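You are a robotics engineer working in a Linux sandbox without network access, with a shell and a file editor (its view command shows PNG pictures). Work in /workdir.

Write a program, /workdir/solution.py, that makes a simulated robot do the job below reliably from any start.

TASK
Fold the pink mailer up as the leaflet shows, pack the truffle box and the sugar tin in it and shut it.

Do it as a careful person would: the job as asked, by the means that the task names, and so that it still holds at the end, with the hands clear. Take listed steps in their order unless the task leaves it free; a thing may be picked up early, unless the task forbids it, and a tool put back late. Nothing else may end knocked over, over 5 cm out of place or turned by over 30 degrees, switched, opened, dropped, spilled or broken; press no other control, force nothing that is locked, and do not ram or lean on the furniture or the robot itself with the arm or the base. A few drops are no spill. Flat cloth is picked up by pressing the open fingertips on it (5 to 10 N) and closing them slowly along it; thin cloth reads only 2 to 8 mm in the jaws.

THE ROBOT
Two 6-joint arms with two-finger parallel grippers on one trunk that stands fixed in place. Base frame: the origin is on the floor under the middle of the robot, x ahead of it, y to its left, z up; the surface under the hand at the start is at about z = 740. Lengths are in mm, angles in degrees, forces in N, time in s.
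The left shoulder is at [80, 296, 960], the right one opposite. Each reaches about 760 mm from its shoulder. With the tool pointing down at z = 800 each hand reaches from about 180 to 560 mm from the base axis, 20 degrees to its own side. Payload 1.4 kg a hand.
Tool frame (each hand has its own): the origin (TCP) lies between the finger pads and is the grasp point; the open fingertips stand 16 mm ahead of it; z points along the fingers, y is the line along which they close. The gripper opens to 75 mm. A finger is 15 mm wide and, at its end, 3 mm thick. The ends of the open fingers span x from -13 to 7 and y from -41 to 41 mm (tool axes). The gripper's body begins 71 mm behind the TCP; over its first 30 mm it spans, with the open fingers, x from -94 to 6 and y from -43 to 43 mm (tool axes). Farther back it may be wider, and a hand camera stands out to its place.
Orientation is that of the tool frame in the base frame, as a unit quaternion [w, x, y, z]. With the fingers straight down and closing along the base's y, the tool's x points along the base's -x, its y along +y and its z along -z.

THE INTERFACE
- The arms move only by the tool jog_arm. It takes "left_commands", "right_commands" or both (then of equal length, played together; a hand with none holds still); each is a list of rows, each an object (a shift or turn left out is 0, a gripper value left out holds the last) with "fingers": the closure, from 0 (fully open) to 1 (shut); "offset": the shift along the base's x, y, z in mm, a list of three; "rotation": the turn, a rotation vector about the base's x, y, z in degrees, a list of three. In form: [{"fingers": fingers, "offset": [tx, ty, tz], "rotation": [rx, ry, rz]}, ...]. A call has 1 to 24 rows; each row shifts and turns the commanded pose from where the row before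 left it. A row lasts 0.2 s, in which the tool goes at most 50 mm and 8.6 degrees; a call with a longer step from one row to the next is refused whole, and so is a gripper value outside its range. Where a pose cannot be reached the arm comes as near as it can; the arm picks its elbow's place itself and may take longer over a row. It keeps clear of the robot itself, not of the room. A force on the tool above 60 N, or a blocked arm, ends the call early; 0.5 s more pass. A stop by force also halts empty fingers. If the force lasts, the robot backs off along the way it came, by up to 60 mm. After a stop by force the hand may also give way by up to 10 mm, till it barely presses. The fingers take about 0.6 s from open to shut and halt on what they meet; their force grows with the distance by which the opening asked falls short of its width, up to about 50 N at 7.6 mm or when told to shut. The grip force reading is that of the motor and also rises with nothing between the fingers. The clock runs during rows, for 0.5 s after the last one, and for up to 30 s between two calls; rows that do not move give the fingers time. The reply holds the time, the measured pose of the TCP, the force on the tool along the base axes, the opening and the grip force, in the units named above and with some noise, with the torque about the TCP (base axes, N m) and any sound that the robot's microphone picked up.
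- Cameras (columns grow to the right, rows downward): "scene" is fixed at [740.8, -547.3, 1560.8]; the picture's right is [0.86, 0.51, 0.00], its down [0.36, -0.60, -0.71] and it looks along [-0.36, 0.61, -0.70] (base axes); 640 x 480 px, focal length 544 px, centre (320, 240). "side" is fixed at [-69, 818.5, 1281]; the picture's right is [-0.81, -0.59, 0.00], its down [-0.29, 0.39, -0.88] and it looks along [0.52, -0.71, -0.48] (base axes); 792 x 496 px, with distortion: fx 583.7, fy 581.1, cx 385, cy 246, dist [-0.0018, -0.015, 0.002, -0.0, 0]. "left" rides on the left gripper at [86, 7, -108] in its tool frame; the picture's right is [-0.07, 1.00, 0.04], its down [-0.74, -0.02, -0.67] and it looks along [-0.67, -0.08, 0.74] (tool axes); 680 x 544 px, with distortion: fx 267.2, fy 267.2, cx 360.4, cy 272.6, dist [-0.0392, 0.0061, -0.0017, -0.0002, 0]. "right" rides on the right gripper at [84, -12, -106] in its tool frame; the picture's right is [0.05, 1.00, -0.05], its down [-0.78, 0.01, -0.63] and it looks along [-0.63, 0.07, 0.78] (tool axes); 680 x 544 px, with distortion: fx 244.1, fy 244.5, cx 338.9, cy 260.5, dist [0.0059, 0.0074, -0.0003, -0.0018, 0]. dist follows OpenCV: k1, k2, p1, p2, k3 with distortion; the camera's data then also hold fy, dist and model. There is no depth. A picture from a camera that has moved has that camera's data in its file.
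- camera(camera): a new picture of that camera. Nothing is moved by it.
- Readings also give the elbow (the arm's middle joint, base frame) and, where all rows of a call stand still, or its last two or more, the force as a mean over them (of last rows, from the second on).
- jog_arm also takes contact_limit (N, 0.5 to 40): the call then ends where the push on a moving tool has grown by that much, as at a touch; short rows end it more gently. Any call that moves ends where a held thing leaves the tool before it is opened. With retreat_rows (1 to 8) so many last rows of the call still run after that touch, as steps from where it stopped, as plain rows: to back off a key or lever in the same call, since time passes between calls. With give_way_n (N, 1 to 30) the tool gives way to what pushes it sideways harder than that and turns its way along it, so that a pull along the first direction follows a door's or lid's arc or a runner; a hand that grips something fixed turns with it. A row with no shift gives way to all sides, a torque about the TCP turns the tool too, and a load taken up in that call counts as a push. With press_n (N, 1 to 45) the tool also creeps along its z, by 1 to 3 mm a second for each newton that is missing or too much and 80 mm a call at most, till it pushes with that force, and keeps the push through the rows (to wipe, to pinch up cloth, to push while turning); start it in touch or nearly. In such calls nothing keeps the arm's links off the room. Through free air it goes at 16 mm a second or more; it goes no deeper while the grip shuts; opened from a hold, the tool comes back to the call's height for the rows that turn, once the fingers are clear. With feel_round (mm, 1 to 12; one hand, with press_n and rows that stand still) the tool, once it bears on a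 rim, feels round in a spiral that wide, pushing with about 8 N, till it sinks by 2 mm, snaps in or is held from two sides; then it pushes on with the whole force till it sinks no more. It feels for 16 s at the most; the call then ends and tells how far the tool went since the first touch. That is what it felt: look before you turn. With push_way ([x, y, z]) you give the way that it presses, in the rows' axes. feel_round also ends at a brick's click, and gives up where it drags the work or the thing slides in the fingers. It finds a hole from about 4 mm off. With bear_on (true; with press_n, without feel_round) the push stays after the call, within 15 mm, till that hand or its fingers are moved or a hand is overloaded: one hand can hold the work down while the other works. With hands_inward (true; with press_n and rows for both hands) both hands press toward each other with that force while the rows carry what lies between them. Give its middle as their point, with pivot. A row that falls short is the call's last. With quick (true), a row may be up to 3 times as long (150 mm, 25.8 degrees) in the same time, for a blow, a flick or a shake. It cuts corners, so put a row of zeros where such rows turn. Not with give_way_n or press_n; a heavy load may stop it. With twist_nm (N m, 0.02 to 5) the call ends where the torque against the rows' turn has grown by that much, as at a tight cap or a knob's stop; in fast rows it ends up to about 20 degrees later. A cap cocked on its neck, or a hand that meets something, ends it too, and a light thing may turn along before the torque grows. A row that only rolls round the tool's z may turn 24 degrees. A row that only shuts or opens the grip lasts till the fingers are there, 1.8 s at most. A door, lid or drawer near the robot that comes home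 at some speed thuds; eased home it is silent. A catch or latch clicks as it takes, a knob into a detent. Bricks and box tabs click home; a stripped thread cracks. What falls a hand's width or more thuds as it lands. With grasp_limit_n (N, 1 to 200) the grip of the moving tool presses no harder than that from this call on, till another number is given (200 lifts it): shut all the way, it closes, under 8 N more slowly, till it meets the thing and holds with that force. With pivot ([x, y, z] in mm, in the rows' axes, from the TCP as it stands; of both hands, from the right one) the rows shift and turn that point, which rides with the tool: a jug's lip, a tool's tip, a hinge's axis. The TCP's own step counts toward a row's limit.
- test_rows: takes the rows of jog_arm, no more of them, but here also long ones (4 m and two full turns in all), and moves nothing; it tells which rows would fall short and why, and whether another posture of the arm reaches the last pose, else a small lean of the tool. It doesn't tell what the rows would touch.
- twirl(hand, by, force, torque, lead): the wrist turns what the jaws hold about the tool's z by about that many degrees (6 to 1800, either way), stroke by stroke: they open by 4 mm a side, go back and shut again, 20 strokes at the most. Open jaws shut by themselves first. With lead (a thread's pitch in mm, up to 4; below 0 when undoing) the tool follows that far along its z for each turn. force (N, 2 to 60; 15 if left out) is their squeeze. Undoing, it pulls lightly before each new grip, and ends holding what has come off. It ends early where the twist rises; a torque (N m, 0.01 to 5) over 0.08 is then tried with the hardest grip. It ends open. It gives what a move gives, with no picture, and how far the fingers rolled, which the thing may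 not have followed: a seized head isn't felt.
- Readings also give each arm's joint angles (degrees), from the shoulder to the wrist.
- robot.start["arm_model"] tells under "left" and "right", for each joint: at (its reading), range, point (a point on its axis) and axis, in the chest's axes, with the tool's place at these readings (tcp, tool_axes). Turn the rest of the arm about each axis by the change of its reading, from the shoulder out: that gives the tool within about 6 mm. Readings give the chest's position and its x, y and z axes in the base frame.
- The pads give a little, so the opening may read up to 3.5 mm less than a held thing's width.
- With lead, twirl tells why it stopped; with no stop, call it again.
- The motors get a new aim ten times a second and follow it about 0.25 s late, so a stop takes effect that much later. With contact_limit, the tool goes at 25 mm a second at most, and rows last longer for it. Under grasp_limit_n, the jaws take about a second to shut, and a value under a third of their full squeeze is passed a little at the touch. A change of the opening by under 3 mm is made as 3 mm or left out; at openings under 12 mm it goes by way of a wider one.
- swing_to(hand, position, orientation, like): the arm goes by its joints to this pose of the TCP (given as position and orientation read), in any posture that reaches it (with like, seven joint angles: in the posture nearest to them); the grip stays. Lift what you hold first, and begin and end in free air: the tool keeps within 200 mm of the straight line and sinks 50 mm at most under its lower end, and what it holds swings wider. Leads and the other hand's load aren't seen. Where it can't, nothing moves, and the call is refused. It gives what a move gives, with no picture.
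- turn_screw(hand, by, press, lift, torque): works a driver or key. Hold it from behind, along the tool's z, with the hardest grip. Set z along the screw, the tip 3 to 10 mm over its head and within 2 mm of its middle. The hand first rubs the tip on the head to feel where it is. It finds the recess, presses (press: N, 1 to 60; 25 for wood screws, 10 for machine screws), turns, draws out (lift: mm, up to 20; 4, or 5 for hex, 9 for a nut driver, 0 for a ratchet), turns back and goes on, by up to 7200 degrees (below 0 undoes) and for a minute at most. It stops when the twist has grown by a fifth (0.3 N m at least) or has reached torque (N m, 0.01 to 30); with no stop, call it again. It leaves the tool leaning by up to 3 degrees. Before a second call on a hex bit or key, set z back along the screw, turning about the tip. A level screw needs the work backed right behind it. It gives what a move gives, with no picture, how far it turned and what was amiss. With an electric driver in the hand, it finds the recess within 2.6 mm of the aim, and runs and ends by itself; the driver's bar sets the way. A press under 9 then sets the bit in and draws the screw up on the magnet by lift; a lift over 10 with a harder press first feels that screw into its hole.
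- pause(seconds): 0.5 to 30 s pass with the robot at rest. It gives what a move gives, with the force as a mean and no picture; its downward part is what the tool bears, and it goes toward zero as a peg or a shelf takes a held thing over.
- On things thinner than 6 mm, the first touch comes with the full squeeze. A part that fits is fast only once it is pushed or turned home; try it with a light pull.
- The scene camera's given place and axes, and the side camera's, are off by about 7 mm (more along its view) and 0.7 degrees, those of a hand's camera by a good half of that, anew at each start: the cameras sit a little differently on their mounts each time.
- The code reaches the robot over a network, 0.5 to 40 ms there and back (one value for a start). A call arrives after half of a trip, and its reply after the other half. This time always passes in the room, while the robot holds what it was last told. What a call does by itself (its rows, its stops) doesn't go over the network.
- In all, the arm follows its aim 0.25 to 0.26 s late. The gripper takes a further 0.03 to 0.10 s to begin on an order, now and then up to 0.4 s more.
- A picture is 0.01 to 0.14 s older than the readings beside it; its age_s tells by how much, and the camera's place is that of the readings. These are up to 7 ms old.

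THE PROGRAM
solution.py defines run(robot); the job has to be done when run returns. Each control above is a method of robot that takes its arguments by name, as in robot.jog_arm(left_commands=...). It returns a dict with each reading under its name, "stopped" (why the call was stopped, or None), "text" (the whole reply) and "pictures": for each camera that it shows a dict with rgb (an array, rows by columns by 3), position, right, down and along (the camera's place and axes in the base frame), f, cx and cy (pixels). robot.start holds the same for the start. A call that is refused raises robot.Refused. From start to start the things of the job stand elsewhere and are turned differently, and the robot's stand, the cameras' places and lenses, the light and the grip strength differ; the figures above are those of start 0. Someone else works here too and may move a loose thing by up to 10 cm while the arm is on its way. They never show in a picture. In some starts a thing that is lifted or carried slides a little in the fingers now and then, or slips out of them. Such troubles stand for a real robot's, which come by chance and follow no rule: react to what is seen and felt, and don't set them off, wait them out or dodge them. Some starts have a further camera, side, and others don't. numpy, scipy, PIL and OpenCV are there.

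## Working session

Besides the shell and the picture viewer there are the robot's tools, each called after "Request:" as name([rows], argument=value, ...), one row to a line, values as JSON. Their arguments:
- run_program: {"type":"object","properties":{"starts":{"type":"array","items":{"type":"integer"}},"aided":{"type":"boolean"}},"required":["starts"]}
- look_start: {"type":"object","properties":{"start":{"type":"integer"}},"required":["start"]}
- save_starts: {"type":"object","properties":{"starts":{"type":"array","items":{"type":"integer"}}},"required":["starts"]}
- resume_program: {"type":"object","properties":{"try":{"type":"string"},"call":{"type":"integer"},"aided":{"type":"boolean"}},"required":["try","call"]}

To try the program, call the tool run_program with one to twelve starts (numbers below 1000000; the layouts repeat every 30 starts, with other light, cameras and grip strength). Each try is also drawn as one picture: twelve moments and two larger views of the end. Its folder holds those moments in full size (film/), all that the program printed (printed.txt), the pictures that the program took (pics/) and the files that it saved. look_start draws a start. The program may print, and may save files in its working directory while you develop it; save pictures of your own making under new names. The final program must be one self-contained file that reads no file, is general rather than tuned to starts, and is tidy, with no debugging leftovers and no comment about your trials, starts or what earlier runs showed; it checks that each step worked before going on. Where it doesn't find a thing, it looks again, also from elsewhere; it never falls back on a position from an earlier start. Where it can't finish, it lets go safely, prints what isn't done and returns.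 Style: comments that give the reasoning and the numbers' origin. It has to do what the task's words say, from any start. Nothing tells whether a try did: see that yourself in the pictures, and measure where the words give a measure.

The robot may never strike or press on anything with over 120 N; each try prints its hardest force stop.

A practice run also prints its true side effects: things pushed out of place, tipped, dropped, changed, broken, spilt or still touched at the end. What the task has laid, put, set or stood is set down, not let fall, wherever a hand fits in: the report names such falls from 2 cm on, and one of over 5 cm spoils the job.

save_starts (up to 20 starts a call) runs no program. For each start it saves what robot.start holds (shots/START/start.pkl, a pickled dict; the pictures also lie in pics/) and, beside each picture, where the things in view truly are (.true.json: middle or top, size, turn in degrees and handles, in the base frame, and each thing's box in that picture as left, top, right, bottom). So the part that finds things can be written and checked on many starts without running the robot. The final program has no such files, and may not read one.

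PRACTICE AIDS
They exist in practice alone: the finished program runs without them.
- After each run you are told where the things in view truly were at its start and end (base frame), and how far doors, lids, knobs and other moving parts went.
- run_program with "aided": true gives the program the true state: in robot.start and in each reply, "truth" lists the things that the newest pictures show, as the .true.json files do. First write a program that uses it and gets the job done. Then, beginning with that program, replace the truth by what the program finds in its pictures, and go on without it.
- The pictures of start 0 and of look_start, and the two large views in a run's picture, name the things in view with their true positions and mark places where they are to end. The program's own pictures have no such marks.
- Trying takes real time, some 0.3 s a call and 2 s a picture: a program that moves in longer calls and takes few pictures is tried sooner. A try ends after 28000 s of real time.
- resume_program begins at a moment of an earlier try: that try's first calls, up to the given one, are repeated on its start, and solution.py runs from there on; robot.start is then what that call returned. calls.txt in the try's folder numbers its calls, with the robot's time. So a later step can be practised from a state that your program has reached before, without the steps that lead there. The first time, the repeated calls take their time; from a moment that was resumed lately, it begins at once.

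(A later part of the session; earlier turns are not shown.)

```bash
cd /workdir; cat src/e_motion.py src/h_strokes.py
```

```text
# ------------------------------------------------------------------------------------------------
# Moving.  The joints are springs, so a push is made by commanding each joint beyond its place by
# torque / stiffness, and it is felt from how far the joints stay behind their command.
# ------------------------------------------------------------------------------------------------

STIFFNESS = np.radians([80, 80, 80, 10, 10, 10])  # N m per degree, from pressing on the table
FRICTION_LAG = vec(0.16, 0.32, 0.26, 0.3, 0.24, 0.2)  # degrees by which a moving joint trails
OPEN = 75.0
TIP = vec(2, 0, 16)  # the middle of the fingers' ends
PAD = vec(1, 0, 8)  # where shut jaws bear on card
PALM = vec(6, 0, -64)  # the edge of the gripper's body between the fingers


class Aim:
    """A waypoint: the tool point `at` lies at `point` and pushes with `force`; the jaws are `gap` apart."""

    def __init__(self, point, axes, gap, at=TIP, force=(0, 0, 0)):
        self.point, self.axes, self.gap = vec(*point), axes, gap
        self.at, self.force = vec(*at), vec(*force)
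        self.pose = pose_of(axes, self.point - axes @ self.at)
        self.shapes = {}

    def but(self, shift=0, **changes):
        given = dict(point=self.point + shift, axes=self.axes, gap=self.gap, at=self.at, force=self.force)
        return Aim(**given | changes)

    def slack(self, shift=0):
        return self.but(shift, force=(0, 0, 0))

    def carried(self, change):
        return self.but(point=place(change, self.point), axes=change[:3, :3] @ self.axes)

    def toward(self, other, share):
        def mix(first, second):
            return first + (second - first) * share

        return Aim(mix(place(self.pose, other.at), other.point),
                   rot(rotvec_of(other.axes @ self.axes.T) * share) @ self.axes,
                   mix(self.gap, other.gap), other.at, mix(self.force, other.force))


def tool_axes(camera_heading, lean=(0, 0)):
    """Fingers down, the camera toward a heading, then the wrist leant by so many degrees along x and y."""
    return rot((-lean[1], lean[0], 0)) @ rot_z(camera_heading) @ np.diag([1.0, -1, -1])


def balls(*stations):
    """A row of touching balls through stations (x, y, z, radius)."""
    return np.vstack([steps(vec(*a), vec(*b), max(4, 0.4 * (a[3] + b[3]))) for a, b in zip(stations, stations[1:])])


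# The robot's shape as balls, from the given sizes and from pictures.  A finger is a three-cornered
# plate: its edge on the camera's side runs along z, the other at 45 degrees.
FINGER_BALLS = np.vstack([balls((5.7, 1.3, 14.7, 1.3), (-4, 11, -48, 11)),
                          balls((-1.5, 1.3, 14.7, 1.3), (-30, 6, -22, 6), (-52, 9, -43, 10), (-82, 12, -58, 15))])
HAND_BALLS = np.vstack([*(balls((-82, y, -68, 13), (-6, y, -68, 13)) for y in (-30, 0, 30)),
                        balls((-44, 0, -166, 29), (-44, 0, -100, 29)), balls((-10, 0, -120, 9), (75, 0, -120, 9)),
                        [(90, 0, -116, 24)]])
LINK_BALLS = [balls((0, 0, 130, 33), (0, 0, 264, 38)), balls((0, 0, 0, 48), (60, 0, 60, 48), (110, 0, 60, 30), (245, 0, 60, 30)),
              vec((0, 0, 0, 36), (74, 0, 50, 32), (74, 0, 70, 32))]
FINGERS = 2 * len(FINGER_BALLS)
GRIPPER = FINGERS + len(HAND_BALLS)
RADII = np.vstack([FINGER_BALLS, FINGER_BALLS, HAND_BALLS, *LINK_BALLS])[:, 3]


def arm_balls(side, q, gap):
    """The balls' centres: first the fingers, then the rest of the hand, then the links."""
    *links, _, tool = link_poses(side, q)
    finger = FINGER_BALLS + vec(0, gap / 2, 0, 0)
    parts = [(tool, np.vstack([finger, finger * vec(1, -1, 1, 1), HAND_BALLS])), *zip(links, LINK_BALLS)]
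    return np.vstack([place(pose, part[:, :3]) for pose, part in parts])


class Arm:
    """One arm: what it was told, what it reads, and where it truly is."""

    def __init__(self, side, reply):
        self.side, self.sign = side, SIDES[side]
        self.calibration = Calibration(side)
        self.correction = np.eye(4)
        self.way_out = []
        self.lag, self.trim = np.zeros(6), np.zeros(6)
        self.read(reply)
        self.told_gap = self.gap
        self.start_afresh()

    def read(self, reply):
        w, x, y, z = reply[f"{self.side}_orientation"]
        self.reading = pose_of(Rotation.from_quat([x, y, z, w]).as_matrix(), reply[f"{self.side}_position"])
        self.joints = solve_joints(self.side, self.reading)[0]
        self.gap = reply[f"{self.side}_width"]

    def start_afresh(self):
        self.told, self.wanted, self.lag = self.reading, self.joints, np.zeros(6)
        self.aim_here()

    def aim_here(self):
        pose = self.correction @ tool_pose(self.side, self.wanted + self.calibration.joint_error(self.wanted))
        self.aim = Aim(place(pose, TIP), pose[:3, :3], self.told_gap)

    @property
    def pose(self):
        error = self.calibration.joint_error(self.joints, self.aim.force, self.aim.at)
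        return self.correction @ tool_pose(self.side, self.joints + error)

    @property
    def point(self):
        return place(self.pose, self.aim.at)

    @property
    def push(self):
        """The force that the tool exerts, good to a newton or two."""
        behind = (solve_joints(self.side, self.told)[0] - self.lag - self.trim - self.joints) / FRICTION_LAG
        slopes = levers(self.side, self.joints, self.aim.at) / (STIFFNESS * FRICTION_LAG)[:, None]
        return np.linalg.lstsq(slopes, behind, rcond=None)[0]

    def joints_for(self, aim):
        """What the joints should read at an aim, what to add for its force, and the room to the limits."""
        q = solve_joints(self.side, inverse(self.correction) @ aim.pose)
        wanted = q[0] - self.calibration.joint_error(q[0], aim.force, aim.at)
        spring = levers(self.side, wanted, aim.at) @ aim.force / STIFFNESS
        return wanted, spring, min(q[1], (wanted + spring - JOINT_LOW).min(), (JOINT_HIGH - wanted - spring).min())

    def shape_at(self, aim):
        """The arm's balls where they are and where they are commanded to be, and its room to its own limits.
        The robot keeps itself clear by the commanded posture, keeps its hands 160 mm ahead of its middle,
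        and takes an arm for blocked whose joint stays some 20 degrees behind."""
        if self.side not in aim.shapes:
            wanted, spring, joint_room = self.joints_for(aim)
            q = solve_joints(self.side, inverse(self.correction) @ aim.pose)[0]
            told = arm_balls(self.side, wanted + spring, aim.gap)
            room = min(2 * joint_room, 4 * (17 - np.abs(spring).max()),
                       (told[:, 0] - RADII)[np.r_[:GRIPPER, -3:0]].min() - 160)
            aim.shapes[self.side] = (place(self.correction, arm_balls(self.side, q, aim.gap)), told,
                                     room if joint_room > 0 else joint_room - 50)
        return aim.shapes[self.side]

    def row_to(self, aim):
        wanted, spring, _ = self.joints_for(aim)
        self.lag = np.clip(self.lag + 2 * (wanted - self.wanted), -FRICTION_LAG, FRICTION_LAG)
        change = change_between(self.told, tool_pose(self.side, wanted + spring + self.lag + self.trim))
        change /= max(1, norm(change[:3]) / 49, norm(change[3:]) / 8.5)
        self.told = pose_of(rot(change[3:]) @ self.told[:3, :3], self.told[:3, 3] + change[:3])
        self.aim, self.wanted = aim, wanted
        if abs(aim.gap - self.told_gap) > 3.1 or aim.gap == 0:  # The jaws make no steps under 3 mm.
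            self.told_gap = aim.gap
        return {"offset": change[:3].tolist(), "rotation": change[3:].tolist(),
                "fingers": float(np.clip(1 - self.told_gap / OPEN, 0, 1))}


class Rig:
    """Both arms and the cameras, with what is known of the things that they must keep clear of."""

    def __init__(self, robot):
        self.robot = robot
        self.left, self.right = self.arms = [Arm(side, robot.start) for side in SIDES]
        self.fixed_cameras = [name for name in ("scene", "side") if name in robot.start["pictures"]]
        self.mailer = None
        self.clicks = 0

    @property
    def table(self):
        return self.mailer.middle[2] - HALF_CARD

    def other(self, arm):
        return self.left if arm is self.right else self.right

    def take(self, reply):
        for arm in self.arms:
            arm.read(reply)
        self.clicks += reply["text"].count("click")

    def follow(self, paths, speed=30, rest=0, **options):
        """Runs arms through their lists of aims side by side, at `speed` millimetres a row."""
        rows = [{arm: arm.aim for arm in paths}]
        for i in range(max(len(path) for path in paths.values())):
            legs = {arm: (rows[-1][arm], path[min(i, len(path) - 1)]) for arm, path in paths.items()}
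            # A newton of push is some 4 mm of command.
            count = math.ceil(max(max(norm(end.point - place(start.pose, end.at)) / speed, 0.5,
                                      norm(end.force - start.force) * 4 / max(speed, 10),
                                      norm(rotvec_of(end.axes @ start.axes.T)) / min(7.5, speed))
                                  for start, end in legs.values()) - 1e-6)
            rows += [{arm: start.toward(end, (k + 1) / count) for arm, (start, end) in legs.items()} for k in range(count)]
        rows = rows[1:] + rows[-1:] * rest
        for first in range(0, len(rows), 24):
            reply = self.robot.jog_arm(**options, **{
                f"{arm.side}_commands": [arm.row_to(row[arm]) for row in rows[first:first + 24]] for arm in paths})
            self.take(reply)
            stopped = reply["stopped"] or ("out of reach" if "short" in reply["text"] else "")
            if stopped:
                debug(stopped, reply["left_contact_force"], reply["right_contact_force"])
                holding = {arm: [arm.aim] for arm in self.arms if arm.aim.force.any()}
                for arm in self.arms:
                    arm.start_afresh()
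                if "left the tool" not in stopped:
                    raise Trouble(f"a move ended early: {stopped}")
                # Card that gives way between the jaws also counts as a thing lost.
                done = first + int(re.search(r"row (\d+)", stopped)[1]) - 1
                return self.follow(holding | {arm: [row[arm] for row in rows[done:]] for arm in paths}, speed, **options)

    def move(self, arm, *aims, **options):
        self.follow({arm: aims}, **options)

    def room(self, arm, aim, beside=None, mailer=None, touching=()):
        """An arm's least spare room (about millimetres) at an aim, with the other arm at the aim `beside`.
        The fingers may touch the table, card that lies on it and the panels named."""
        mailer = mailer or self.mailer
        centres, told, own_room = arm.shape_at(aim)
        if own_room < -50:
            return own_room
        spare = [own_room, (centres[:, 2] - RADII)[FINGERS:].min() - self.table - 8,
                 (mailer.distance(centres[FINGERS:]) - RADII[FINGERS:]).min() - 3,
                 (mailer.distance(centres[:FINGERS], [*mailer.lying(), *touching]) - RADII[:FINGERS]).min() * 2]
        if beside:
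            others = self.other(arm).shape_at(beside)
            true, told = (cdist(*pair) - RADII - RADII[:, None] for pair in zip((centres, told), others))
            spare += [true.min() - 3, told[GRIPPER:].min() - 22, told[:, GRIPPER:].min() - 22]
        return min(spare)

    def travel(self, arm, goal):
        """Takes one arm through free air, joint by joint, by way of a detour if the straight way is blocked."""
        other, start = self.other(arm), arm.aim.slack()
        arm.correction = arm.calibration.root

        def between(first, last):
            ends = [solve_joints(arm.side, inverse(arm.correction) @ aim.pose)[0] for aim in (first, last)]
            poses = [arm.correction @ tool_pose(arm.side, q) for q in steps(*ends, 2.5)[1:-1]]
            return [Aim(place(pose, TIP), pose[:3, :3], last.gap) for pose in poses] + [last]

        def spare(aim):
            return min(self.room(arm, aim, other.aim), place(aim.pose, TIP)[2] - self.table)

        def room_along(path, at_first, at_last, worst=-np.inf):
            # Near its ends a path can have no more room than they have.
            least = np.inf
            for k in sorted(range(len(path) - 1), key=lambda k: abs(k - len(path) / 2)):
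                least = min(least, spare(path[k]) - min(30, at_first - 2 + 2 * k, at_last + 2 * (len(path) - k - 3)))
                if least < worst:
                    break
            return least

        def exits(aim):
            ways = [-aim.axes[:, 2], *itertools.product((-1, 0, 1), (-1, 0, 1), (0.4, 1.5))]
            ends = [end for end in (aim.but(90 * unit(way)) for way in ways) if arm.joints_for(end)[2] > 0]
            ends.sort(key=lambda end: -room_along([*between(aim, end), end], spare(aim), np.inf))
            return [[], *([end] for end in ends[:4]), *([end, end.but(80 * EZ)] for end in ends[:1])]

        def routes():
            yield start, goal
            ways = itertools.product(exits(start), ([], [self.parked(arm)]), exits(goal))
            yield from sorted(([start, *out, *middle, *back[::-1], goal] for out, middle, back in ways), key=len)

        at_start, at_goal, best = spare(start), spare(goal), (-np.inf, None)
        for route in routes():
            if all(arm.joints_for(aim)[2] > 0 for aim in route[1:]):
                path = [aim for leg in zip(route, route[1:]) for aim in between(*leg)]
                best = max(best, (room_along(path, at_start, at_goal, best[0]), path), key=lambda entry: entry[0])
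                if best[0] >= 0:
                    break
        if best[0] < 0: explain_travel(self, arm, best, at_start, at_goal)
        if best[1] is None or min(map(spare, best[1])) < min(0, at_start, at_goal) - 4:
            raise Trouble(f"no free way for the {arm.side} arm")
        # Every second point is a row, and the last rows slow down.
        *path, before, goal = start, *best[1]
        self.move(arm, *path[1::2], *(before.toward(goal, share) for share in (0, 0.7, 1)), speed=48)
        # What is left of the miss in free air is the error in the robot's own weight compensation.
        arm.trim = arm.trim + 0.3 * (arm.wanted - arm.joints)

    def bring(self, goals):
        """Takes the arms to their goals in turn.  The second first makes way if it has to."""
        (first, goal), *_ = goals.items()
        if self.room(first, goal, self.other(first).aim) < min(15, self.room(first, goal)):
            self.park(self.other(first))
        for arm, goal in goals.items():
            self.travel(arm, goal)

    def parked(self, arm):
        return Aim((330, -340 * arm.sign, self.table + 200), tool_axes(180), arm.aim.gap)

    def park(self, *arms):
        for arm in arms:
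            if norm(place(arm.aim.pose, TIP) - self.parked(arm).point) > 20:
                self.travel(arm, self.parked(arm))

    def fixed_views(self):
        return [View(self.robot.camera(camera=name)["pictures"][name]) for name in self.fixed_cameras]

    def view(self, arm):
        """A hand's picture, with the calibrated pose of its camera and the other arm masked."""
        view = View(self.robot.camera(camera=arm.side)["pictures"][arm.side])
        arm.correction = arm.calibration.root
        view.side, view.joints, view.gap = arm.side, arm.joints, arm.gap
        view.mount = inverse(arm.reading) @ view.pose
        view.pose = arm.pose @ arm.calibration.mount(view.mount)
        view.anchor, view.doubt = arm.pose[:3, 3], vec(1.5, 1.5, 1.5, 0.35, 0.35, 0.35)
        centres = self.other(arm).shape_at(self.other(arm).aim)[0]
        sizes = 1.25 * RADII * view.focal[0] / np.maximum((centres - view.eye) @ view.pose[:3, 2], 40)
        for pixel, size in zip(view.pixels(centres[GRIPPER:]), sizes[GRIPPER:]):
            cv2.circle(view.hidden, tuple(int(c) for c in pixel), int(size), 1, -1)
        return view


# ------------------------------------------------------------------------------------------------
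# Working with one hand while the other holds.  A stroke is a list of stages: an aim for the working
# hand, and the mailer as it is then.  A plan makes a stroke for a mailer.
# ------------------------------------------------------------------------------------------------


def choose(options, room_of, enough=6):
    """The first of the options that leaves enough room, or else the one that leaves most."""
    best = (-np.inf, None)
    for option in options:
        least = np.inf
        for room in room_of(option):
            least = min(least, room)
            if least <= best[0]:
                break
        best = max(best, (least, option), key=lambda entry: entry[0])
        if best[0] >= enough:
            break
    explain(*best) if best[0] < enough else 0
    if best[0] < -4:
        raise Trouble("the hands find no room")
    return best[1]


def presses(rig, arm, point, force, gap):
    """Ways for a hand to press the card down with both fingertips at a point."""
    for lean, turn in itertools.product((15, 28, 40), (0, 25, -25, 45, -45, 75, -75)):
        toward = heading(arm_root(arm.side) - point) + turn
        press = Aim(point, tool_axes(toward, lean * vec(cos(toward), sin(toward))), gap, (6.5, 0, 16), -force * EZ)
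        if rig.room(arm, press) > 0:
            yield press


def floor_holds(rig, arm, stages, rows=(0, 12, 24, -20, 33), columns=(0, 20, -20, 45, -45, 70, -70)):
    """Holds on the flat card, each after the aim that leads to it.  Those near the line of the stroke's push
    come first; with open jaws and 30 N a hold stands about 1 N m of twist."""
    points = [rig.mailer.point(x * arm.sign, y, HALF_CARD) for y in rows for x in columns]
    twists = [max(abs(np.cross(aim.point - point, aim.force)[2]) for aim, _ in stages) for point in points]
    force = 12 + 1.4 * max(norm(aim.force) for aim, _ in stages)
    for twist, point in sorted(zip(twists, points), key=lambda entry: entry[0]):
        for press in presses(rig, arm, point, force, 70 if twist > 500 else 40) if twist < 1100 else ():
            yield press.slack(25 * EZ), press


def side_panels(side):
    return [f"{side} {part}" for part in ("outer wall", "wall top", "inner wall", "front ear", "back ear")]


def wall_grip(mailer, side, gap, lift=0, lean=0):
    """Jaws astride a side wall, the outer finger along its outside, the palm just on its top."""
    sign = SIDES[side]
    return Aim(mailer.point(sign * (OUTER_X + HALF_CARD), -34, 72 + lift),
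               mailer.axes @ rot_y(sign * lean) @ tool_axes(-90, (0, -40)), gap, PALM - sign * max(gap, ROLLED_WALL) / 2 * EY)


def wall_holds(rig, arm, stages):
    """The hold on a finished side wall."""
    hold = wall_grip(rig.mailer, arm.side, ROLLED_WALL - 2.5).but(force=-12 * EZ)
    yield hold.slack(70 * EZ - 30 * hold.axes[:, 2]).but(gap=44), hold


def coarse_first(stroke):
    """The stages in the order in which room is checked: the ends, then ever more between."""
    return [stroke[0], stroke[-1], *(stroke[k] for k in sorted(range(1, len(stroke) - 1), key=lambda k: -(k & -k)))]


def set_up(rig, arm, plans, touching, holds=floor_holds):
    """Picks a plan and brings the hand to its start.  The other hand takes hold of the mailer, unless it
    already holds it.  Gives the stroke's aims, for the mailer as it is seen from there."""
    holder, before = rig.other(arm), rig.mailer
    holding = holder.aim.force.any()

    def options():
        for plan in plans:
            stages = coarse_first(plan(before))
            if all(rig.room(arm, aim, None, state, touching) > -4 for aim, state in stages):
                for above, hold in [(holder.aim, holder.aim)] if holding else holds(rig, holder, stages):
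                    yield plan, stages, above, hold

    def room_of(option):
        _, stages, above, hold = option
        yield from (rig.room(arm, aim, braced(hold, aim), state, touching) for aim, state in stages)
        if not holding:
            yield from (rig.room(holder, above, aim, state) for aim, state in stages[:2])
            astride = hold.but(gap=above.gap)
            held = side_panels(holder.side) if hold.gap != above.gap else ()
            yield from (rig.room(holder, braced(astride, aim).but(8 * EZ * bool(held)), None, state) for aim, state in stages)

    plan, stages, above, hold = choose(options(), room_of)
    debug(plan.keywords, place(inverse(before.pose), hold.point)[:2], before.axes.T @ hold.axes[:, 2] * 10)
    if holding:
        rig.travel(arm, stages[0][0])
        look(rig, arm)
    else:
        rig.bring({holder: above, arm: stages[0][0]})
        look(rig, arm, holder)
        above, hold = (aim.carried(rig.mailer.pose @ inverse(before.pose)) for aim in (above, hold))
        holder.way_out = [hold.slack(), hold.slack().but(gap=above.gap), above]
        rig.move(holder, *holder.way_out[::-1], hold, speed=15)
    return [aim for aim, _ in plan(rig.mailer)]


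def braced(hold, aim):
    """The hold, pushing against the working hand: the card slides easily on the table."""
    return hold.but(force=vec(*-0.7 * aim.force[:2], hold.force[2])) if aim.force.any() or hold.force[:2].any() else hold


def work(rig, arm, *aims, **options):
    holder = rig.other(arm)
    rig.follow({arm: aims, holder: [braced(holder.aim, aim) for aim in aims]}, **options)


def drive(rig, arm, aims, parts, most, **options):
    """Works through the aims in some parts.  Creases differ, so the push that was missing at the end of one
    part, up to `most`, is added in the next."""
    ways, extra = [unit(way + 1e-9) for way in np.gradient([aim.point for aim in aims], axis=0)], 0
    for part in [*np.array_split(range(len(aims)), parts), [-1]]:
        work(rig, arm, *(aims[k].but(force=aims[k].force + extra * ways[k]) for k in part), **options)
        extra = np.clip((arm.push - aims[part[-1]].force) @ ways[part[-1]], 0, most)
        if CHUNK: show(rig, arm); truth(rig, arm.side)


def let_go(rig, holder):
    rig.move(holder, *holder.way_out, speed=20)
```

```bash
cd /workdir; cat src/i_flaps.py src/k_lid.py; cat dev/harness.py dev/e.py dev/fake.py dev/dry.py
```

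```text
# ------------------------------------------------------------------------------------------------
# Folding the tray.  The card keeps only a good half of any bend, somewhat more if it is held for some
# seconds.  So a flap that is to stand upright by itself has to be folded nearly flat first.
# ------------------------------------------------------------------------------------------------


def crease_torque(mailer, name, angle):
    """About what it takes (N mm) to bend a crease to this angle, as felt by the arm.  A crease is springy
    up to where it was bent before, a fresh one for 8 degrees, and it softens as it is bent farther."""
    rest = max(mailer.angles[name], 0)
    strength = PANEL[name].crease_length * np.interp(angle, (45, 110), (1.8, 1.0)) * (0.6 if "inner" in name else 1)
    return strength * np.clip((angle - rest) / ((30 if "inner" in name else 8) + 0.85 * rest), 0, 1)


def side_angles(side, outer, top, inner):
    return {f"{side} outer wall": outer, f"{side} wall top": top, f"{side} inner wall": inner}


def hook(mailer, arm, panel, tilt, pitch, gap=36):
    """Jaws that open across a crease on the table.  The aim's point is the tip of the outer finger's inner face."""
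    homeward = panel.axis * np.sign(mailer.way(*panel.axis) @ (arm_root(arm.side) - mailer.middle))
    axes = mailer.axes @ tool_axes(heading(homeward), tilt * panel.away + pitch * homeward)
    at = vec(2 + min(pitch, 4.5), math.copysign(gap / 2, axes[:, 1] @ mailer.way(*panel.away)), 16)
    return Aim(mailer.middle, axes, gap, at)


def scoop_stroke(mailer, arm, name, last, across, pitch):
    """A fingertip pushes on the cut edge of a flat flap and lifts it by friction.  That is about 0.65, so the
    push is some three times the lift."""
    panel = PANEL[name]
    spot, finger = panel.spot(panel.length, across), hook(mailer, arm, panel, 4, pitch)
    push = 4.5 + 1.8 * crease_torque(Mailer(mailer.pose), name, 30) / panel.length
    stages = []
    for angle in np.r_[0:10:2.5, steps(10, last, 5)]:
        state = mailer.folded({name: angle})
        lean = push * np.interp(angle, (25, 60), (1, 0.7))
        force = state.way(*(crease_torque(mailer, name, angle) / panel.length * EZ - lean * panel.away), on=name)
        stages.append((finger.but(point=state.point(*spot, on=name), force=force), state))
    # The flap follows the finger back, instead of snapping.
    behind, rest = mailer.way(*panel.away), mailer.folded({name: last / 2})
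    back = [(aim.but(force=0.3 * aim.force), state) for aim, state in stages[::-2] if state.angles[name] > 0.6 * last]
    return [(stages[0][0].slack(8 * behind + 30 * EZ), mailer), *stages, *back,
            (finger.but(point=rest.point(*spot, on=name) + 10 * behind + 30 * EZ), rest)]


def fold_stroke(mailer, arm, name, last, across, pitch):
    """A finger gets behind the edge of a flap that stands off the table, and folds it over."""
    panel = PANEL[name]
    finger, stages = hook(mailer, arm, panel, 12, pitch), []
    for angle in steps(mailer.angles[name], last, 8):
        state = mailer.folded({name: angle})
        depth = min(15, 0.6 * panel.length * sin(min(angle, 90)))
        inward = finger.axes[:, 2] if angle < 78 else -state.way(*panel.away, on=name)
        force = state.way(0, 0, crease_torque(mailer, name, angle) / (panel.length - 8), on=name)
        stages.append((finger.but(point=state.point(*panel.spot(panel.length, across), on=name) + depth * inward,
                                  force=force), state))
    # The flap follows the finger back, instead of snapping up.
    back = [(aim.slack(), state) for aim, state in stages[::-2] if state.angles[name] > 0.6 * last]
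    behind = stages[0][0].slack(mailer.way(*panel.away) * 10)
    return [(behind.but(30 * EZ), mailer), (behind, mailer), *stages, *back, (back[-1][0].but(35 * EZ), back[-1][1])]


def finish_stroke(rig, arm, creases):
    let_go(rig, rig.other(arm))
    look(rig, arm, rig.other(arm), creases={crease: 5 for crease in creases})


def holds_for(name):
    return partial(floor_holds, rows=(85, 40, 20)) if PANEL[name].parent == "back wall" else floor_holds


def scoop(rig, arm, name, last, acrosses, seconds=0.5):
    """Lifts a flat flap off the table."""
    plans = (partial(scoop_stroke, arm=arm, name=name, last=last, across=across, pitch=pitch)
             for pitch in (0, 8, 16) for across in acrosses)
    start, at_edge, *aims = set_up(rig, arm, plans, [name], holds_for(name))
    highest = int(np.argmax([aim.point[2] for aim in aims[:-1]]))
    behind = rig.mailer.way(*PANEL[name].away)
    # The fingertip sticks to the table, so it may only just touch it on its way to the edge.
    outside = at_edge.slack(5 * behind)
    work(rig, arm, start, outside.but(6 * EZ), outside.but(-1.5 * EZ), speed=12)
    floor = np.clip((arm.point - outside.point)[2] - 1.5, -4, 0) * EZ
    work(rig, arm, at_edge.but(floor, force=at_edge.force - 2.5 * EZ), speed=4, rest=2)
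    show(rig, arm)
    found = floor + behind * np.clip((arm.point - at_edge.point) @ behind, -5, 1)
    drive(rig, arm, [aim.but(found) for aim in aims[:highest + 1]], 1, 1.5, speed=12)
    rig.robot.pause(seconds=seconds)
    work(rig, arm, *aims[highest + 1:], speed=20)
    finish_stroke(rig, arm, [name])


def fold_over(rig, arm, name, last, acrosses, seconds):
    """Folds a flap that stands off the table to the angle `last`, and keeps it there for a while."""
    plans = (partial(fold_stroke, arm=arm, name=name, last=last, across=across, pitch=pitch)
             for pitch in (20, 35, 5) for across in acrosses[::-1])
    aims = set_up(rig, arm, plans, [name], holds_for(name))
    deepest = max(k for k, aim in enumerate(aims) if aim.force.any())
    work(rig, arm, *aims[:deepest + 1], speed=12)
    # Beyond 135 degrees the front wall's ears meet the sides, and each degree takes about a newton more.
    while (missing := last - rig.mailer.angle_to(name, arm.point)) > 1 and arm.aim.force[2] > -35:
        rig.move(arm, arm.aim.but(force=arm.aim.force - max(missing, 2) * EZ))
    rig.robot.pause(seconds=seconds)
    show(rig, arm); truth(rig, arm.side)
    work(rig, arm, *aims[deepest + 1:], speed=20)
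    finish_stroke(rig, arm, [name])


def crease_front_wall(rig, arm):
    acrosses = [x * arm.sign for x in (26, 50)]
    scoop(rig, arm, "front wall", 45, acrosses)
    truth(rig)
    fold_over(rig, arm, "front wall", 154, acrosses, 6)


def crease_back_ear(rig, arm):
    name = f"{arm.side} back ear"
    scoop(rig, arm, name, 50, [85])
    truth(rig)
    fold_over(rig, arm, name, 148, [85], 5)


def crease_side(rig, arm):
    scoop(rig, arm, f"{arm.side} inner wall", 66, [0, -15], 6)


def raise_stroke(mailer, side, last, lean, slant):
    """Takes the inner wall by its faces and pulls the outer wall up by it, till the hand leans inward by `lean`."""
    outer, top, name = side_angles(side, 0, 0, 0)
    panel, fold = PANEL[name], mailer.angles[name]
    z, x = -panel.away * cos(slant) + EY * sin(slant), -EY * cos(slant) - panel.away * sin(slant)

    def stage(angle, gap, off=0, pull=0):
        state = mailer.folded({outer: angle, name: min(fold, 90 + lean - angle - mailer.angles[top])})
        point = state.point(*panel.spot(42, 0) + HALF_CARD * EZ - off * z, on=name)
        force = state.way(0, 0, pull * crease_torque(mailer, outer, angle) / (INNER_X - OUTER_X), on=outer)
        return Aim(point, state.frame(name)[:3, :3] @ np.c_[x, np.cross(z, x), z], gap, force=force), state

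    first, rest = mailer.angles[outer], 0.58 * last
    return [stage(first, 26, 40), stage(first, 26), *(stage(angle, 0, pull=1) for angle in steps(first, last, 6)),
            *(stage(angle, 0) for angle in steps(last - 8, rest, 8)), stage(rest, 36), stage(rest, 36), stage(rest, 36, 45)]


def raise_side(rig, arm):
    walls = list(side_angles(arm.side, 0, 0, 0))
    plans = (partial(raise_stroke, side=arm.side, last=88, lean=lean, slant=slant) for lean in (25, 15, 5) for slant in (10, 32))
    start, astride, *aims = set_up(rig, arm, plans, walls)
    highest = max(k for k, aim in enumerate(aims) if aim.force.any())
    rig.move(arm, start, astride, speed=15)
    rig.move(arm, aims[0], rest=3)
    drive(rig, arm, aims[:highest + 1], 3, 3)
    rig.robot.pause(seconds=6)
    work(rig, arm, *aims[highest + 1:])
    finish_stroke(rig, arm, walls)


def turn_stroke(mailer, name, last, radius, across, slant, camera_side):
    """Takes an upright flap by its faces from above and turns it round its crease.  A pure twist does not
    tip the panel that the flap hangs on.  The wrist slants away from the crease."""
    panel = PANEL[name]
    down = EY * -np.sign(across)
    z, x = down * cos(slant) - panel.away * sin(slant), camera_side * (panel.away * cos(slant) + down * sin(slant))

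    def stage(angle, gap, off=0):
        state = mailer.folded({name: angle, panel.parent: min(mailer.angles[panel.parent], 92 if angle > 20 else 180)})
        axes = state.folded({name: max(angle, 0)}).frame(name)[:3, :3] @ np.c_[x, np.cross(z, x), z]
        return Aim(state.point(*panel.spot(radius, across) + HALF_CARD * EZ, on=name) - off * axes[:, 2], axes, gap), state

    # The wrist cannot turn much more than 150 degrees, so a flap that is bent backward is first pushed straight.
    first, rest = mailer.angles[name], 0.6 * last
    return [stage(first, 56, 50), stage(first, 56), stage(max(first, 0), 56),
            *(stage(angle, 0) for angle in np.r_[steps(max(first, 0), last, 7.5), steps(last, rest, 7.5)]),
            stage(rest, 24), stage(rest, 24), stage(rest, 24, 50)]


def turn_flap(rig, arm, name, plans, seconds):
    start, astride, straight, *aims = set_up(rig, arm, plans, [name], partial(floor_holds, columns=(70, 130)))
    deepest = int(np.argmax([norm(rotvec_of(aim.axes @ start.axes.T)) for aim in aims]))
    rig.move(arm, start, astride, straight, speed=15)
    rig.move(arm, aims[0], rest=3)
    show(rig, arm)
    work(rig, arm, *aims[:deepest + 1])
    rig.robot.pause(seconds=seconds)
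    show(rig, arm); truth(rig, arm.side)
    work(rig, arm, *aims[deepest + 1:])
    finish_stroke(rig, arm, [name])


def crease_front_ear(rig, arm):
    name = f"{arm.side} front ear"
    turn_flap(rig, arm, name, (partial(turn_stroke, name=name, last=150, radius=40, across=-100, slant=slant, camera_side=-1)
                               for slant in (15, 22, 8, 0, 30)), 6)


def ear_grip(mailer, side, angle, gap, off=0):
    """A stage with the jaws on a back ear, while the back wall stands at this angle.  For the first half
    of the way the ear swivels in the grip; then the hand turns with it, away from the lid."""
    ear = f"{side} back ear"
    state = mailer.folded({"back wall": angle, ear: np.interp(angle, (10, 45), (mailer.angles[ear], 90))})
    axes = mailer.axes @ tool_axes(-90, (0, -max(0, angle - 48)))
    point = state.point(*PANEL[ear].spot(41, 102) + HALF_CARD * EZ, on=ear)
    return Aim(point - off * axes[:, 2], axes, gap, PAD), state


def pull_stroke(mailer, side):
    """Pulls the back wall half way up by an ear.  The lid's weight and the swivelling add 250 N mm."""
    first, stages = max(mailer.angles["back wall"], 0), []
    for angle in steps(first, 48, 4):
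        aim, state = ear_grip(mailer, side, angle, 0)
        lever = np.cross(mailer.way(1, 0, 0), aim.point - mailer.point(0, WALL_Y, 0))
        stages.append((aim.but(force=lever / (lever @ lever) * (crease_torque(mailer, "back wall", angle) + 250)), state))
    return [ear_grip(mailer, side, first, 36, 45), ear_grip(mailer, side, first, 36), *stages]


def raise_back_wall(rig, arm):
    """Leaves the hand pushing a back ear down on the base.  That holds the back wall upright, and the tray too."""
    ear = f"{arm.side} back ear"
    start, astride, *aims = set_up(rig, arm, [partial(pull_stroke, side=arm.side)], [ear])
    rig.move(arm, start, astride, speed=15)
    rig.move(arm, astride.but(gap=0), rest=5, grasp_limit_n=16)
    drive(rig, arm, aims, 2, 4)
    work(rig, arm, aims[-1].but(force=-10 * EZ), grasp_limit_n=200)
    rig.mailer = rig.mailer.folded({"back wall": 48, ear: 90})
    let_go(rig, rig.other(arm))
    rig.park(rig.other(arm))
    show(rig, arm); truth(rig, "scene")
    rig.move(arm, *(ear_grip(rig.mailer, arm.side, angle, 0)[0].but(force=-12 * EZ) for angle in steps(48, 92, 6)))
    # With the ear on the base the wall leans in by 2 degrees, and the wings would be in the side walls' way.
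    upright = Aim(arm.point, arm.pose[:3, :3], 0, PAD, -5 * EZ)
    back = upright.carried(motion(np.r_[0, 0, 0, rig.mailer.way(-6, 0, 0)], rig.mailer.point(0, WALL_Y, 0)))
    rig.move(arm, upright, back, back.but(force=-8 * EZ))
    show(rig, arm)
    rig.mailer = rig.mailer.folded({"back wall": 88})
    arm.way_out = [back.slack(), *[back.slack().but(gap=30)] * 2, back.slack(-50 * back.axes[:, 2]).but(gap=30)]


def plumb_stroke(mailer, side, lean):
    """Takes the front wall between the jaws for a moment, which leaves it at 88 degrees.  The side's top
    only fits if it stands between 86 (else the ear is too high) and 90."""
    sign, state = SIDES[side], mailer.folded({"front wall": 88})
    axes = mailer.axes @ tool_axes(90 - 90 * sign, (lean * sign, -2))
    grip = Aim(state.point(55 * sign, -114, 0, on="front wall"), axes, 0, PAD)
    return [(grip.but(-40 * axes[:, 2], gap=36), mailer), (grip.but(gap=36), mailer), (grip, state)]


def plumb_front_wall(rig, arm):
    plans = (partial(plumb_stroke, side=arm.side, lean=lean) for lean in (10, 16, 22, 30))
    start, astride, grip = set_up(rig, arm, plans, ["front wall"])
    rig.move(arm, start, astride, grip, speed=15, rest=2)
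    show(rig, arm); truth(rig, arm.side)
    rig.move(arm, astride, astride, start)
    rig.mailer = rig.mailer.folded({"front wall": 88})


def roll_stroke(mailer, side, across, slant):
    """One finger pushes a side up till it leans on the front and back walls, and wipes it over the ears.
    With the other finger behind the outer wall the hand then rolls the inner wall down."""
    walls = list(side_angles(side, 0, 0, 0))
    sign, first, panel = SIDES[side], vec(*(mailer.angles[wall] for wall in walls)), PANEL[walls[2]]

    def stage(angles, off=(0, 0)):
        state, fold = mailer.folded(side_angles(side, *angles)), angles[1] + angles[2]
        # Far from the creases the push would fold them before the outer wall is up.
        radius, lean = np.interp(fold, (50, 130, 160), (22, 38, 52)), np.interp(sum(angles), (80, 190, 255), (35, 28, 0))
        late = np.clip((fold - 70) / 70, 0, 1)
        point = state.point(*panel.spot(radius + off[0], across + (6 - across) * late) - off[1] * EZ, on=panel.name)
        behind = OUTER_X + HALF_CARD + np.interp(fold, (80, 100, 130), (25, 0, 2))
        gap = min(OPEN, (behind - sign * place(inverse(mailer.pose), point)[0]) / cos(lean)) if fold > 75 else OPEN
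        push = np.interp(angles[1] - first[1], (0, 12), (0, 125)) / (radius + 5) * np.interp(fold, (110, 140), (1, 0))
< truncated lines 269-296 >
def latch_side(rig, arm):
    """The roll leaves the wall's top steep and the tabs short of their slots.  It takes some 40 N on the top
    to make both click home."""
    heard, astride = rig.clicks, wall_grip(rig.mailer, arm.side, 14)
    rig.move(arm, astride.but(6 * EZ), astride.but(force=-8 * EZ), speed=5, rest=1)
    for force, cant in ((44, 13), (48, 17), (48, 10), (50, 22), (50, 14)):
        rig.move(arm, wall_grip(rig.mailer, arm.side, 0).but(force=-8 * EZ), rest=2)
        truth(rig, arm.side)
        rig.move(arm, palm_press(rig, arm, 10, 10), rest=2)
        rig.move(arm, palm_press(rig, arm, force, cant), speed=15, rest=6)
        show(rig, arm); truth(rig, arm.side)
        if rig.clicks < heard + 2:
            rig.move(arm, *(palm_press(rig, arm, force, less) for less in np.linspace(cant, 0, 23)))
            show(rig, arm); truth(rig, arm.side)
        rig.move(arm, astride.but(force=-8 * EZ))
        if rig.clicks >= heard + 2:
            break
    free = wall_grip(rig.mailer, arm.side, 0).but(gap=44)
    rig.move(arm, astride, free, free.but(10 * EZ), free.but(70 * EZ - 30 * free.axes[:, 2]))
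    if rig.clicks < heard + 2:
        raise Trouble(f"the tabs of the {arm.side} wall did not click")


# ------------------------------------------------------------------------------------------------
# The lid.
# ------------------------------------------------------------------------------------------------


def rim_holds(rig, arm, stages):
    """Both fingertips on a side wall's top, with the hand leaning out of the lid's way."""
    for lean, row in itertools.product((52, 47, 58), (-22, -30)):
        axes = rig.mailer.axes @ tool_axes(90 - 90 * arm.sign, (lean * arm.sign, 0))
        hold = Aim(rig.mailer.point(91 * arm.sign, row, WALL_HEIGHT), axes, 44, (7, 0, 16), -18 * EZ)
        yield hold.slack(rig.mailer.way(12 * arm.sign, 0, 20)), hold


def curl_stroke(mailer, name, across, along, slant, camera_side, turn, last):
    """Takes an upright flap by its faces and twists it round its crease by `turn`, which spares the lid's
    own crease.  From there the outer fingertip pushes it on.  The fingers slant from the direction `along`."""
    panel = PANEL[name]
    z, x = along * cos(slant) - panel.away * sin(slant), camera_side * (panel.away * cos(slant) + along * sin(slant))
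    hand = np.c_[x, np.cross(z, x), z]

    def stage(angle, gap, off=0, push=None):
        state = mailer.folded({name: angle})
        axes = mailer.folded({name: min(angle, turn)}).frame(name)[:3, :3] @ hand
        if push is None:
            return Aim(state.point(*panel.spot(42, across) + HALF_CARD * EZ, on=name) - off * axes[:, 2], axes, gap), state
        force = state.way(0, 0, push * crease_torque(mailer, name, angle) / 46, on=name)
        return Aim(state.point(*panel.spot(46, across), on=name), axes, gap, TIP - hand[2, 1] * gap / 2 * EY, force), state

    first, rest = min(mailer.angles[name], turn), max(0.58 * last, turn)
    return [stage(first, 36, 45), stage(first, 36), *(stage(angle, 0) for angle in steps(first, turn, 7)),
            *(stage(angle, 24, push=1) for angle in steps(turn, last, 7)),
            *(stage(angle, 24, push=0) for angle in steps(last, rest, 10)), stage(rest, 30), stage(rest, 30, 45)]


def curl(rig, arm, name, plans, seconds):
    start, astride, *aims = set_up(rig, arm, plans, [name], rim_holds)
    pushing = [k for k, aim in enumerate(aims) if aim.force.any()]
    rig.move(arm, start, astride, speed=15)
    rig.move(arm, aims[0], rest=3)
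    show(rig, arm); show(rig, rig.other(arm)); truth(rig, "left", "right")
    work(rig, arm, *aims[:pushing[0]])
    show(rig, arm); truth(rig, "left", "right")
    work(rig, arm, aims[pushing[0]], *aims[pushing[0]:pushing[-1] + 1], speed=12)
    rig.robot.pause(seconds=seconds)
    show(rig, arm); truth(rig, "left", "right")
    work(rig, arm, *aims[pushing[-1] + 1:])
    finish_stroke(rig, arm, [name, "lid"])


def crease_wing(rig, arm):
    name = f"{arm.side} lid wing"
    curl(rig, arm, name, (partial(curl_stroke, name=name, across=185, along=-EY, slant=slant, camera_side=1, turn=turn, last=156)
                          for slant in (56, 50, 62) for turn in (88, 78)), 6)


def crease_tuck(rig, arm):
    curl(rig, arm, "tuck flap", (partial(curl_stroke, name="tuck flap", across=across * arm.sign, along=-arm.sign * EX,
                                         slant=slant, camera_side=-1, turn=turn, last=122)
                                 for turn in (78, 70) for slant in (60, 70, 50) for across in (20, 0)), 5)


def closing_stroke(mailer, side, across):
    """The jaws straddle the corner between lid and tuck flap.  The rear fingertip pulls the lid over; the front
    one holds the flap folded to 118 degrees, since under 105 its end would land on the front wall."""
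    sign, first, loose = SIDES[side], mailer.angles["lid"], mailer.angles["tuck flap"]

    def stage(angle, off=(0, 0)):
        tuck = np.interp(angle, (20, 48, 70, 90), (loose, 118, 118, 90))
        state = mailer.folded({"lid": angle, "tuck flap": tuck})
        rear = state.point(across * sign, TUCK_Y - 28 + off[0], -HALF_CARD - off[1], on="lid")
        front = state.point(across * sign, TUCK_Y + 28, -HALF_CARD - np.interp(angle, (10, 20), (8, 0)), on="tuck flap")
        slant = np.interp(angle, (0, 48, 70), (0, 18, 40))
        axes = mailer.axes @ rot_x(slant) @ tool_axes(90 - 90 * sign)
        force = state.way(0, 0, crease_torque(mailer, "lid", angle) / (PANEL["lid"].length - 28), on="lid")
        return rear, front, axes, force, state

    return stage
# ---- development harness (not part of the final program) ----
import pickle, os, time, traceback
np.set_printoptions(precision=1,suppress=True,linewidth=200)
SHORT={p.name:''.join(w[0] for w in p.name.split()) for p in PANELS}
class Wrap:
    def __init__(s,robot,n=0): s.r=robot; s.start=robot.start; s.n=n; s.truth={}; s.pics=[]; s.t=0
    def __getattr__(s,k):
        def f(**kw):
            s.n+=1; r=getattr(s.r,k)(**kw); s.t=r.get('t',s.t)
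            if k=='camera': s.truth.update({t['name']:t for t in r.get('truth') or []}); s.pic=r['pictures'][kw['camera']]
            for l in r['text'].split('\n'):
                if not l.startswith(('left_','right_','chest','t:')): open('texts.txt','a').write('%d %s\n'%(s.n,l[:300]))
                if re.search('sound|short|click|heard|thud|microph',l): print('  #%d'%s.n,l[:200])
            return r
        return f
QUIET=()
FMT='%s=%.0f'
def angs(d): return ' '.join(FMT%(SHORT[k],v) for k,v in d.items() if abs(v)>.7 and SHORT[k] not in QUIET)
def truth(rig,*cams,tag='',use=False,keep=False):
    R=rig.robot
    if cams and not keep: R.truth={}
    for c in cams: R.camera(camera=c); cv2.imwrite('p%03d_%s.jpg'%(R.n,c),np.asarray(R.pic['rgb'],np.uint8)[...,::-1])
    m=R.truth.get('pink mailer'); A={p.name:R.truth['pink mailer '+p.name]['now'] for p in PANELS[1:] if 'pink mailer '+p.name in R.truth}
    if m: print('  #%d TRUE'%R.n,tag,[int(v) for v in m['centre']],int(m['yaw']),m['tilt'] or '',angs(A))
    if use: rig.mailer=rig.mailer.folded(A)
    return A
def show(rig,arm,tag=''):
    M=rig.mailer; print('  #%d'%rig.robot.n,tag,arm.side[0],place(inverse(M.pose),arm.point),'err',M.axes.T@(arm.point-arm.aim.point),'push',M.axes.T@arm.push,'w',arm.gap)
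_look=look
def look(rig,*arms,**kw):
    R=rig.robot; R.truth={}; guess=rig.mailer; got=[]; v0=rig.view
    def view(arm):
        v=v0(arm); got.append(({**R.pic,'rgb':cv2.imencode('.png',np.asarray(R.pic['rgb'],np.uint8))[1]},arm.side,v.pose,v.anchor,np.packbits(v.hidden)))
        if CHEAT: rig.mailer=rig.mailer.folded({p.name:R.truth['pink mailer '+p.name]['now'] for p in PANELS[1:] if 'pink mailer '+p.name in R.truth})
        return v
    rig.view=view
    try: r=_look(rig,*arms,**kw)
    finally:
        del rig.view
        pickle.dump(dict(views=got,pose=guess.pose,angles=guess.angles,kw=kw,truth=R.truth,out=(rig.mailer.pose,rig.mailer.angles)),open('look%03d.pkl'%R.n,'wb'))
    M=rig.mailer
    if VERBOSE:
        print('  #%d look'%R.n,''.join(a.side[0] for a in arms),'%.2f'%r,M.middle[:2],'%.1f'%heading(M.axes[:,0]),angs({k:M.angles[k] for k in kw.get('creases') or {}}),'corr',*[place(a.correction@inverse(a.calibration.root),a.point)-a.point for a in arms]); truth(rig)
    return r
def pack_state(o):
    if isinstance(o,(list,tuple)): return type(o)(pack_state(x) for x in o)
    if isinstance(o,dict): return {k:pack_state(v) for k,v in o.items()}
    if type(o).__name__ in globals() and hasattr(o,'__dict__'): return {'__cls':type(o).__name__,**{k:pack_state(v) for k,v in o.__dict__.items() if k not in('robot','arms','shapes')}}
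    return o
def unpack_state(o):
    if isinstance(o,(list,tuple)): return type(o)(unpack_state(x) for x in o)
    if isinstance(o,dict):
        d={k:unpack_state(v) for k,v in o.items() if k!='__cls'}
        if '__cls' not in o: return d
        x=object.__new__(globals()[o['__cls']]); x.__dict__.update(d)
        if o['__cls']=='Aim': x.shapes={}
        if o['__cls']=='Mailer': x.__init__(x.pose,x.angles)
        return x
    return o
def save(rig,name):
    pickle.dump((rig.robot.n,pack_state(rig)),open('ck_%s.pkl'%name,'wb')); print('CK',name,'call',rig.robot.n,'t %.0f'%rig.robot.t)
def restore(robot,run,name):
    import glob
    n,st=pickle.load(open(glob.glob('/workdir/runs/%s*/ck_%s.pkl'%(run,name))[0],'rb')); rig=unpack_state(st); rig.arms=[rig.left,rig.right]
    if robot: rig.robot=Wrap(robot,n)
    return rig
CHEAT=False; VERBOSE=True
def debug(*a): print('  ',*[{k:v for k,v in x.items() if isinstance(v,(int,float,str))} if isinstance(x,dict) else x for x in a])
def step(rig,f,*a,name=None,cams=('scene',)):
    name=name or f.__name__+''.join('_'+x.side[0] for x in a if hasattr(x,'side')); print('==',name)
    try: f(rig,*a)
    finally: t=rig.robot.truth; truth(rig,*cams,keep=True,use=CHEAT)
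    save(rig,name)
def bname(i):
    n=len(FINGER_BALLS)
    if i<FINGERS: return 'f(%d,%d)'%(FINGER_BALLS[i%n,0],FINGER_BALLS[i%n,2])
    if i<GRIPPER: return 'h(%d,%d)'%(HAND_BALLS[i-FINGERS,0],HAND_BALLS[i-FINGERS,2])
    return 'link%d'%(i-len(RADII))
def why(rig,aims,M=None,touching=(),lim=10):
    M=M or rig.mailer; out=[]; sh=[a.shape_at(b) for a,b in aims.items()]
    for (c,told,own),al,(a,aim) in zip(sh,(touching,()),aims.items()):
        s=a.side[0]; w=a.joints_for(aim); out+=[(own,s+' own %s'%np.round(w[0]+w[1]).astype(int))]
        d=(c[:,2]-RADII)[FINGERS:]-rig.table-8; out+=[(d.min(),s+' table '+bname(d.argmin()+FINGERS))]
        for p in PANELS:
            d=M.distance(c,[n for n in PANEL if n!=p.name])-RADII; d[FINGERS:]-=3; d[:FINGERS]*=2
            if p.name in [*M.lying(),*al]: d[:FINGERS]=99
            out+=[(d.min(),s+' %s %s'%(SHORT[p.name],bname(d.argmin())))]
    if len(sh)==2:
        for k in (0,1):
            d=cdist(sh[0][k],sh[1][k])-RADII-RADII[:,None]-(3,22)[k]
            if k: d[:GRIPPER,:GRIPPER]=99
            i,j=np.unravel_index(d.argmin(),d.shape); out+=[(d.min(),'arms %s %s'%(bname(i),bname(j)))]
    return '; '.join('%.0f %s'%o for o in sorted(out)[:3] if o[0]<lim)
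def whys(rig,arm,stroke,touching,hold=None,lim=8):
    last=None
    for i,(aim,st) in enumerate(stroke):
        w=why(rig,{arm:aim,**({rig.other(arm):hold} if hold else {})},st,touching,lim)
        if w and w!=last: print(' ',i,w)
        last=w
def explain(room,option):
    import sys
    f=sys._getframe(2).f_locals; print('   room %.0f'%room)
    if 'holder' not in f: return
    rig,arm=f['rig'],f['arm']
    if option is None: return
    plan,_,above,hold=option; W=[(why(rig,{arm:aim,rig.other(arm):braced(hold,aim)},st,f['touching'],6),i) for i,(aim,st) in enumerate(plan(rig.mailer))]
    W+=[(why(rig,{arm:aim,rig.other(arm):above},st,f['touching'],6),'above') for aim,st in coarse_first(plan(rig.mailer))[:2]]
    W=[(w,str(i)) for w,i in W]
    print('  ',min(((int(w.split()[0]),i,w) for w,i in W if w),default='')[1:],place(inverse(rig.mailer.pose),hold.point)[:2],rig.mailer.axes.T@hold.axes[:,2]*10)
def explain_travel(rig,arm,best,a,b):
    if best[1] is None: return print('   travel: none',a,b)
    o=rig.other(arm); r=[rig.room(arm,x,o.aim) for x in best[1]]; i=int(np.argmin(r))
    print('   travel %s %.0f ends %.0f %.0f at %d/%d'%(arm.side[0],best[0],a,b,i,len(r)),why(rig,{arm:best[1][i],o:o.aim},None,(),max(r[i]+3,3)))
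def run(robot):
    try: main(robot)
    except Exception as e: print('FAIL',repr(e),[(f.name,f.lineno) for f in traceback.extract_tb(e.__traceback__)][2:]); raise SystemExit(1)
CHUNK=0
_work=work
def work(rig,arm,*aims,**o):
    if len(aims)<10 or not CHUNK: return _work(rig,arm,*aims,**o)
    for i in range(0,len(aims),CHUNK):
        _work(rig,arm,*aims[i:i+CHUNK],**o); show(rig,arm); truth(rig,arm.side,*CAMS)
CAMS=()
CHEAT=True; VERBOSE=False
FMT='%s=%.1f'
QUIET="rfe rbe lfe lbe row rwt riw".split()
def main(robot):
    rig=restore(robot,'080_start21','roll_side_l'); L,R=rig.arms; M=rig.mailer
    step(rig,latch_side,L)
    step(rig,let_go,R)
    rig.park(L,R); truth(rig,'scene','side','left','right',use=True); save(rig,'tray')
"kinematic stand-in for the robot, to try planning offline"
from use import *
import use
class Fake:
    def __init__(s,rig): s.rig=rig; s.n=0; s.t=0; s.truth={}; s.rows=0
    def pause(s,**k): s.n+=1
    def jog_arm(s,**kw):
        s.n+=1; s.rows+=max(len(v) for k,v in kw.items() if 'commands' in k); r={'stopped':None,'text':''}
        for a in s.rig.arms:
            T=tool_pose(a.side,a.wanted); q=Rotation.from_matrix(T[:3,:3]).as_quat(); r[a.side+'_orientation']=[q[3],*q[:3]]; r[a.side+'_position']=T[:3,3]; r[a.side+'_width']=max(a.told_gap,2)
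        return r
def fake(x=385,y=0,yaw=-90,angles={}):
    st={'pictures':{}}
    for h,sg in SIDES.items(): st.update({h+'_orientation':[0,0,1,0],h+'_position':[330,-340*sg,956],h+'_width':75})
    class R: start=st
    rig=Rig(R); rig.robot=Fake(rig); rig.mailer=Mailer(pose_of(rot_z(yaw),(x,y,741.5)),angles); return rig
use.look=lambda *a,**k:1; use.show=use.truth=lambda *a,**k:None
"dry run of e.py with the kinematic stand-in; flaps take the rest angle that their deepest planned fold gives"
from fake import *
G=use.__dict__
exec(open('e.py').read(),G)
def rest(robot,run,name):
    rig=restore(None,run,name); rig.robot=Fake(rig); return rig
su=G['set_up']; deep={}
def set_up(rig,arm,plans,touching,*a,**k):
    plans=list(plans); deep.clear()
    for n in PANEL.keys()-{"base"}: deep[n]=max(s.angles[n] for _,s in plans[0](rig.mailer))
    return su(rig,arm,plans,touching,*a,**k)
def look(rig,*a,creases={},**k):
    if not any(x.aim.force.any() for x in rig.arms):
        rig.mailer=rig.mailer.folded({c:max(rig.mailer.angles[c],.57*deep.get(c,0)-2) for c in creases})
    return 1
G.update(restore=rest,set_up=set_up,look=look,save=lambda rig,n:print('   calls',rig.robot.n))
t=time.time()
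try: G['run'](None)
except SystemExit: pass
print('%.0f s'%(time.time()-t))
```

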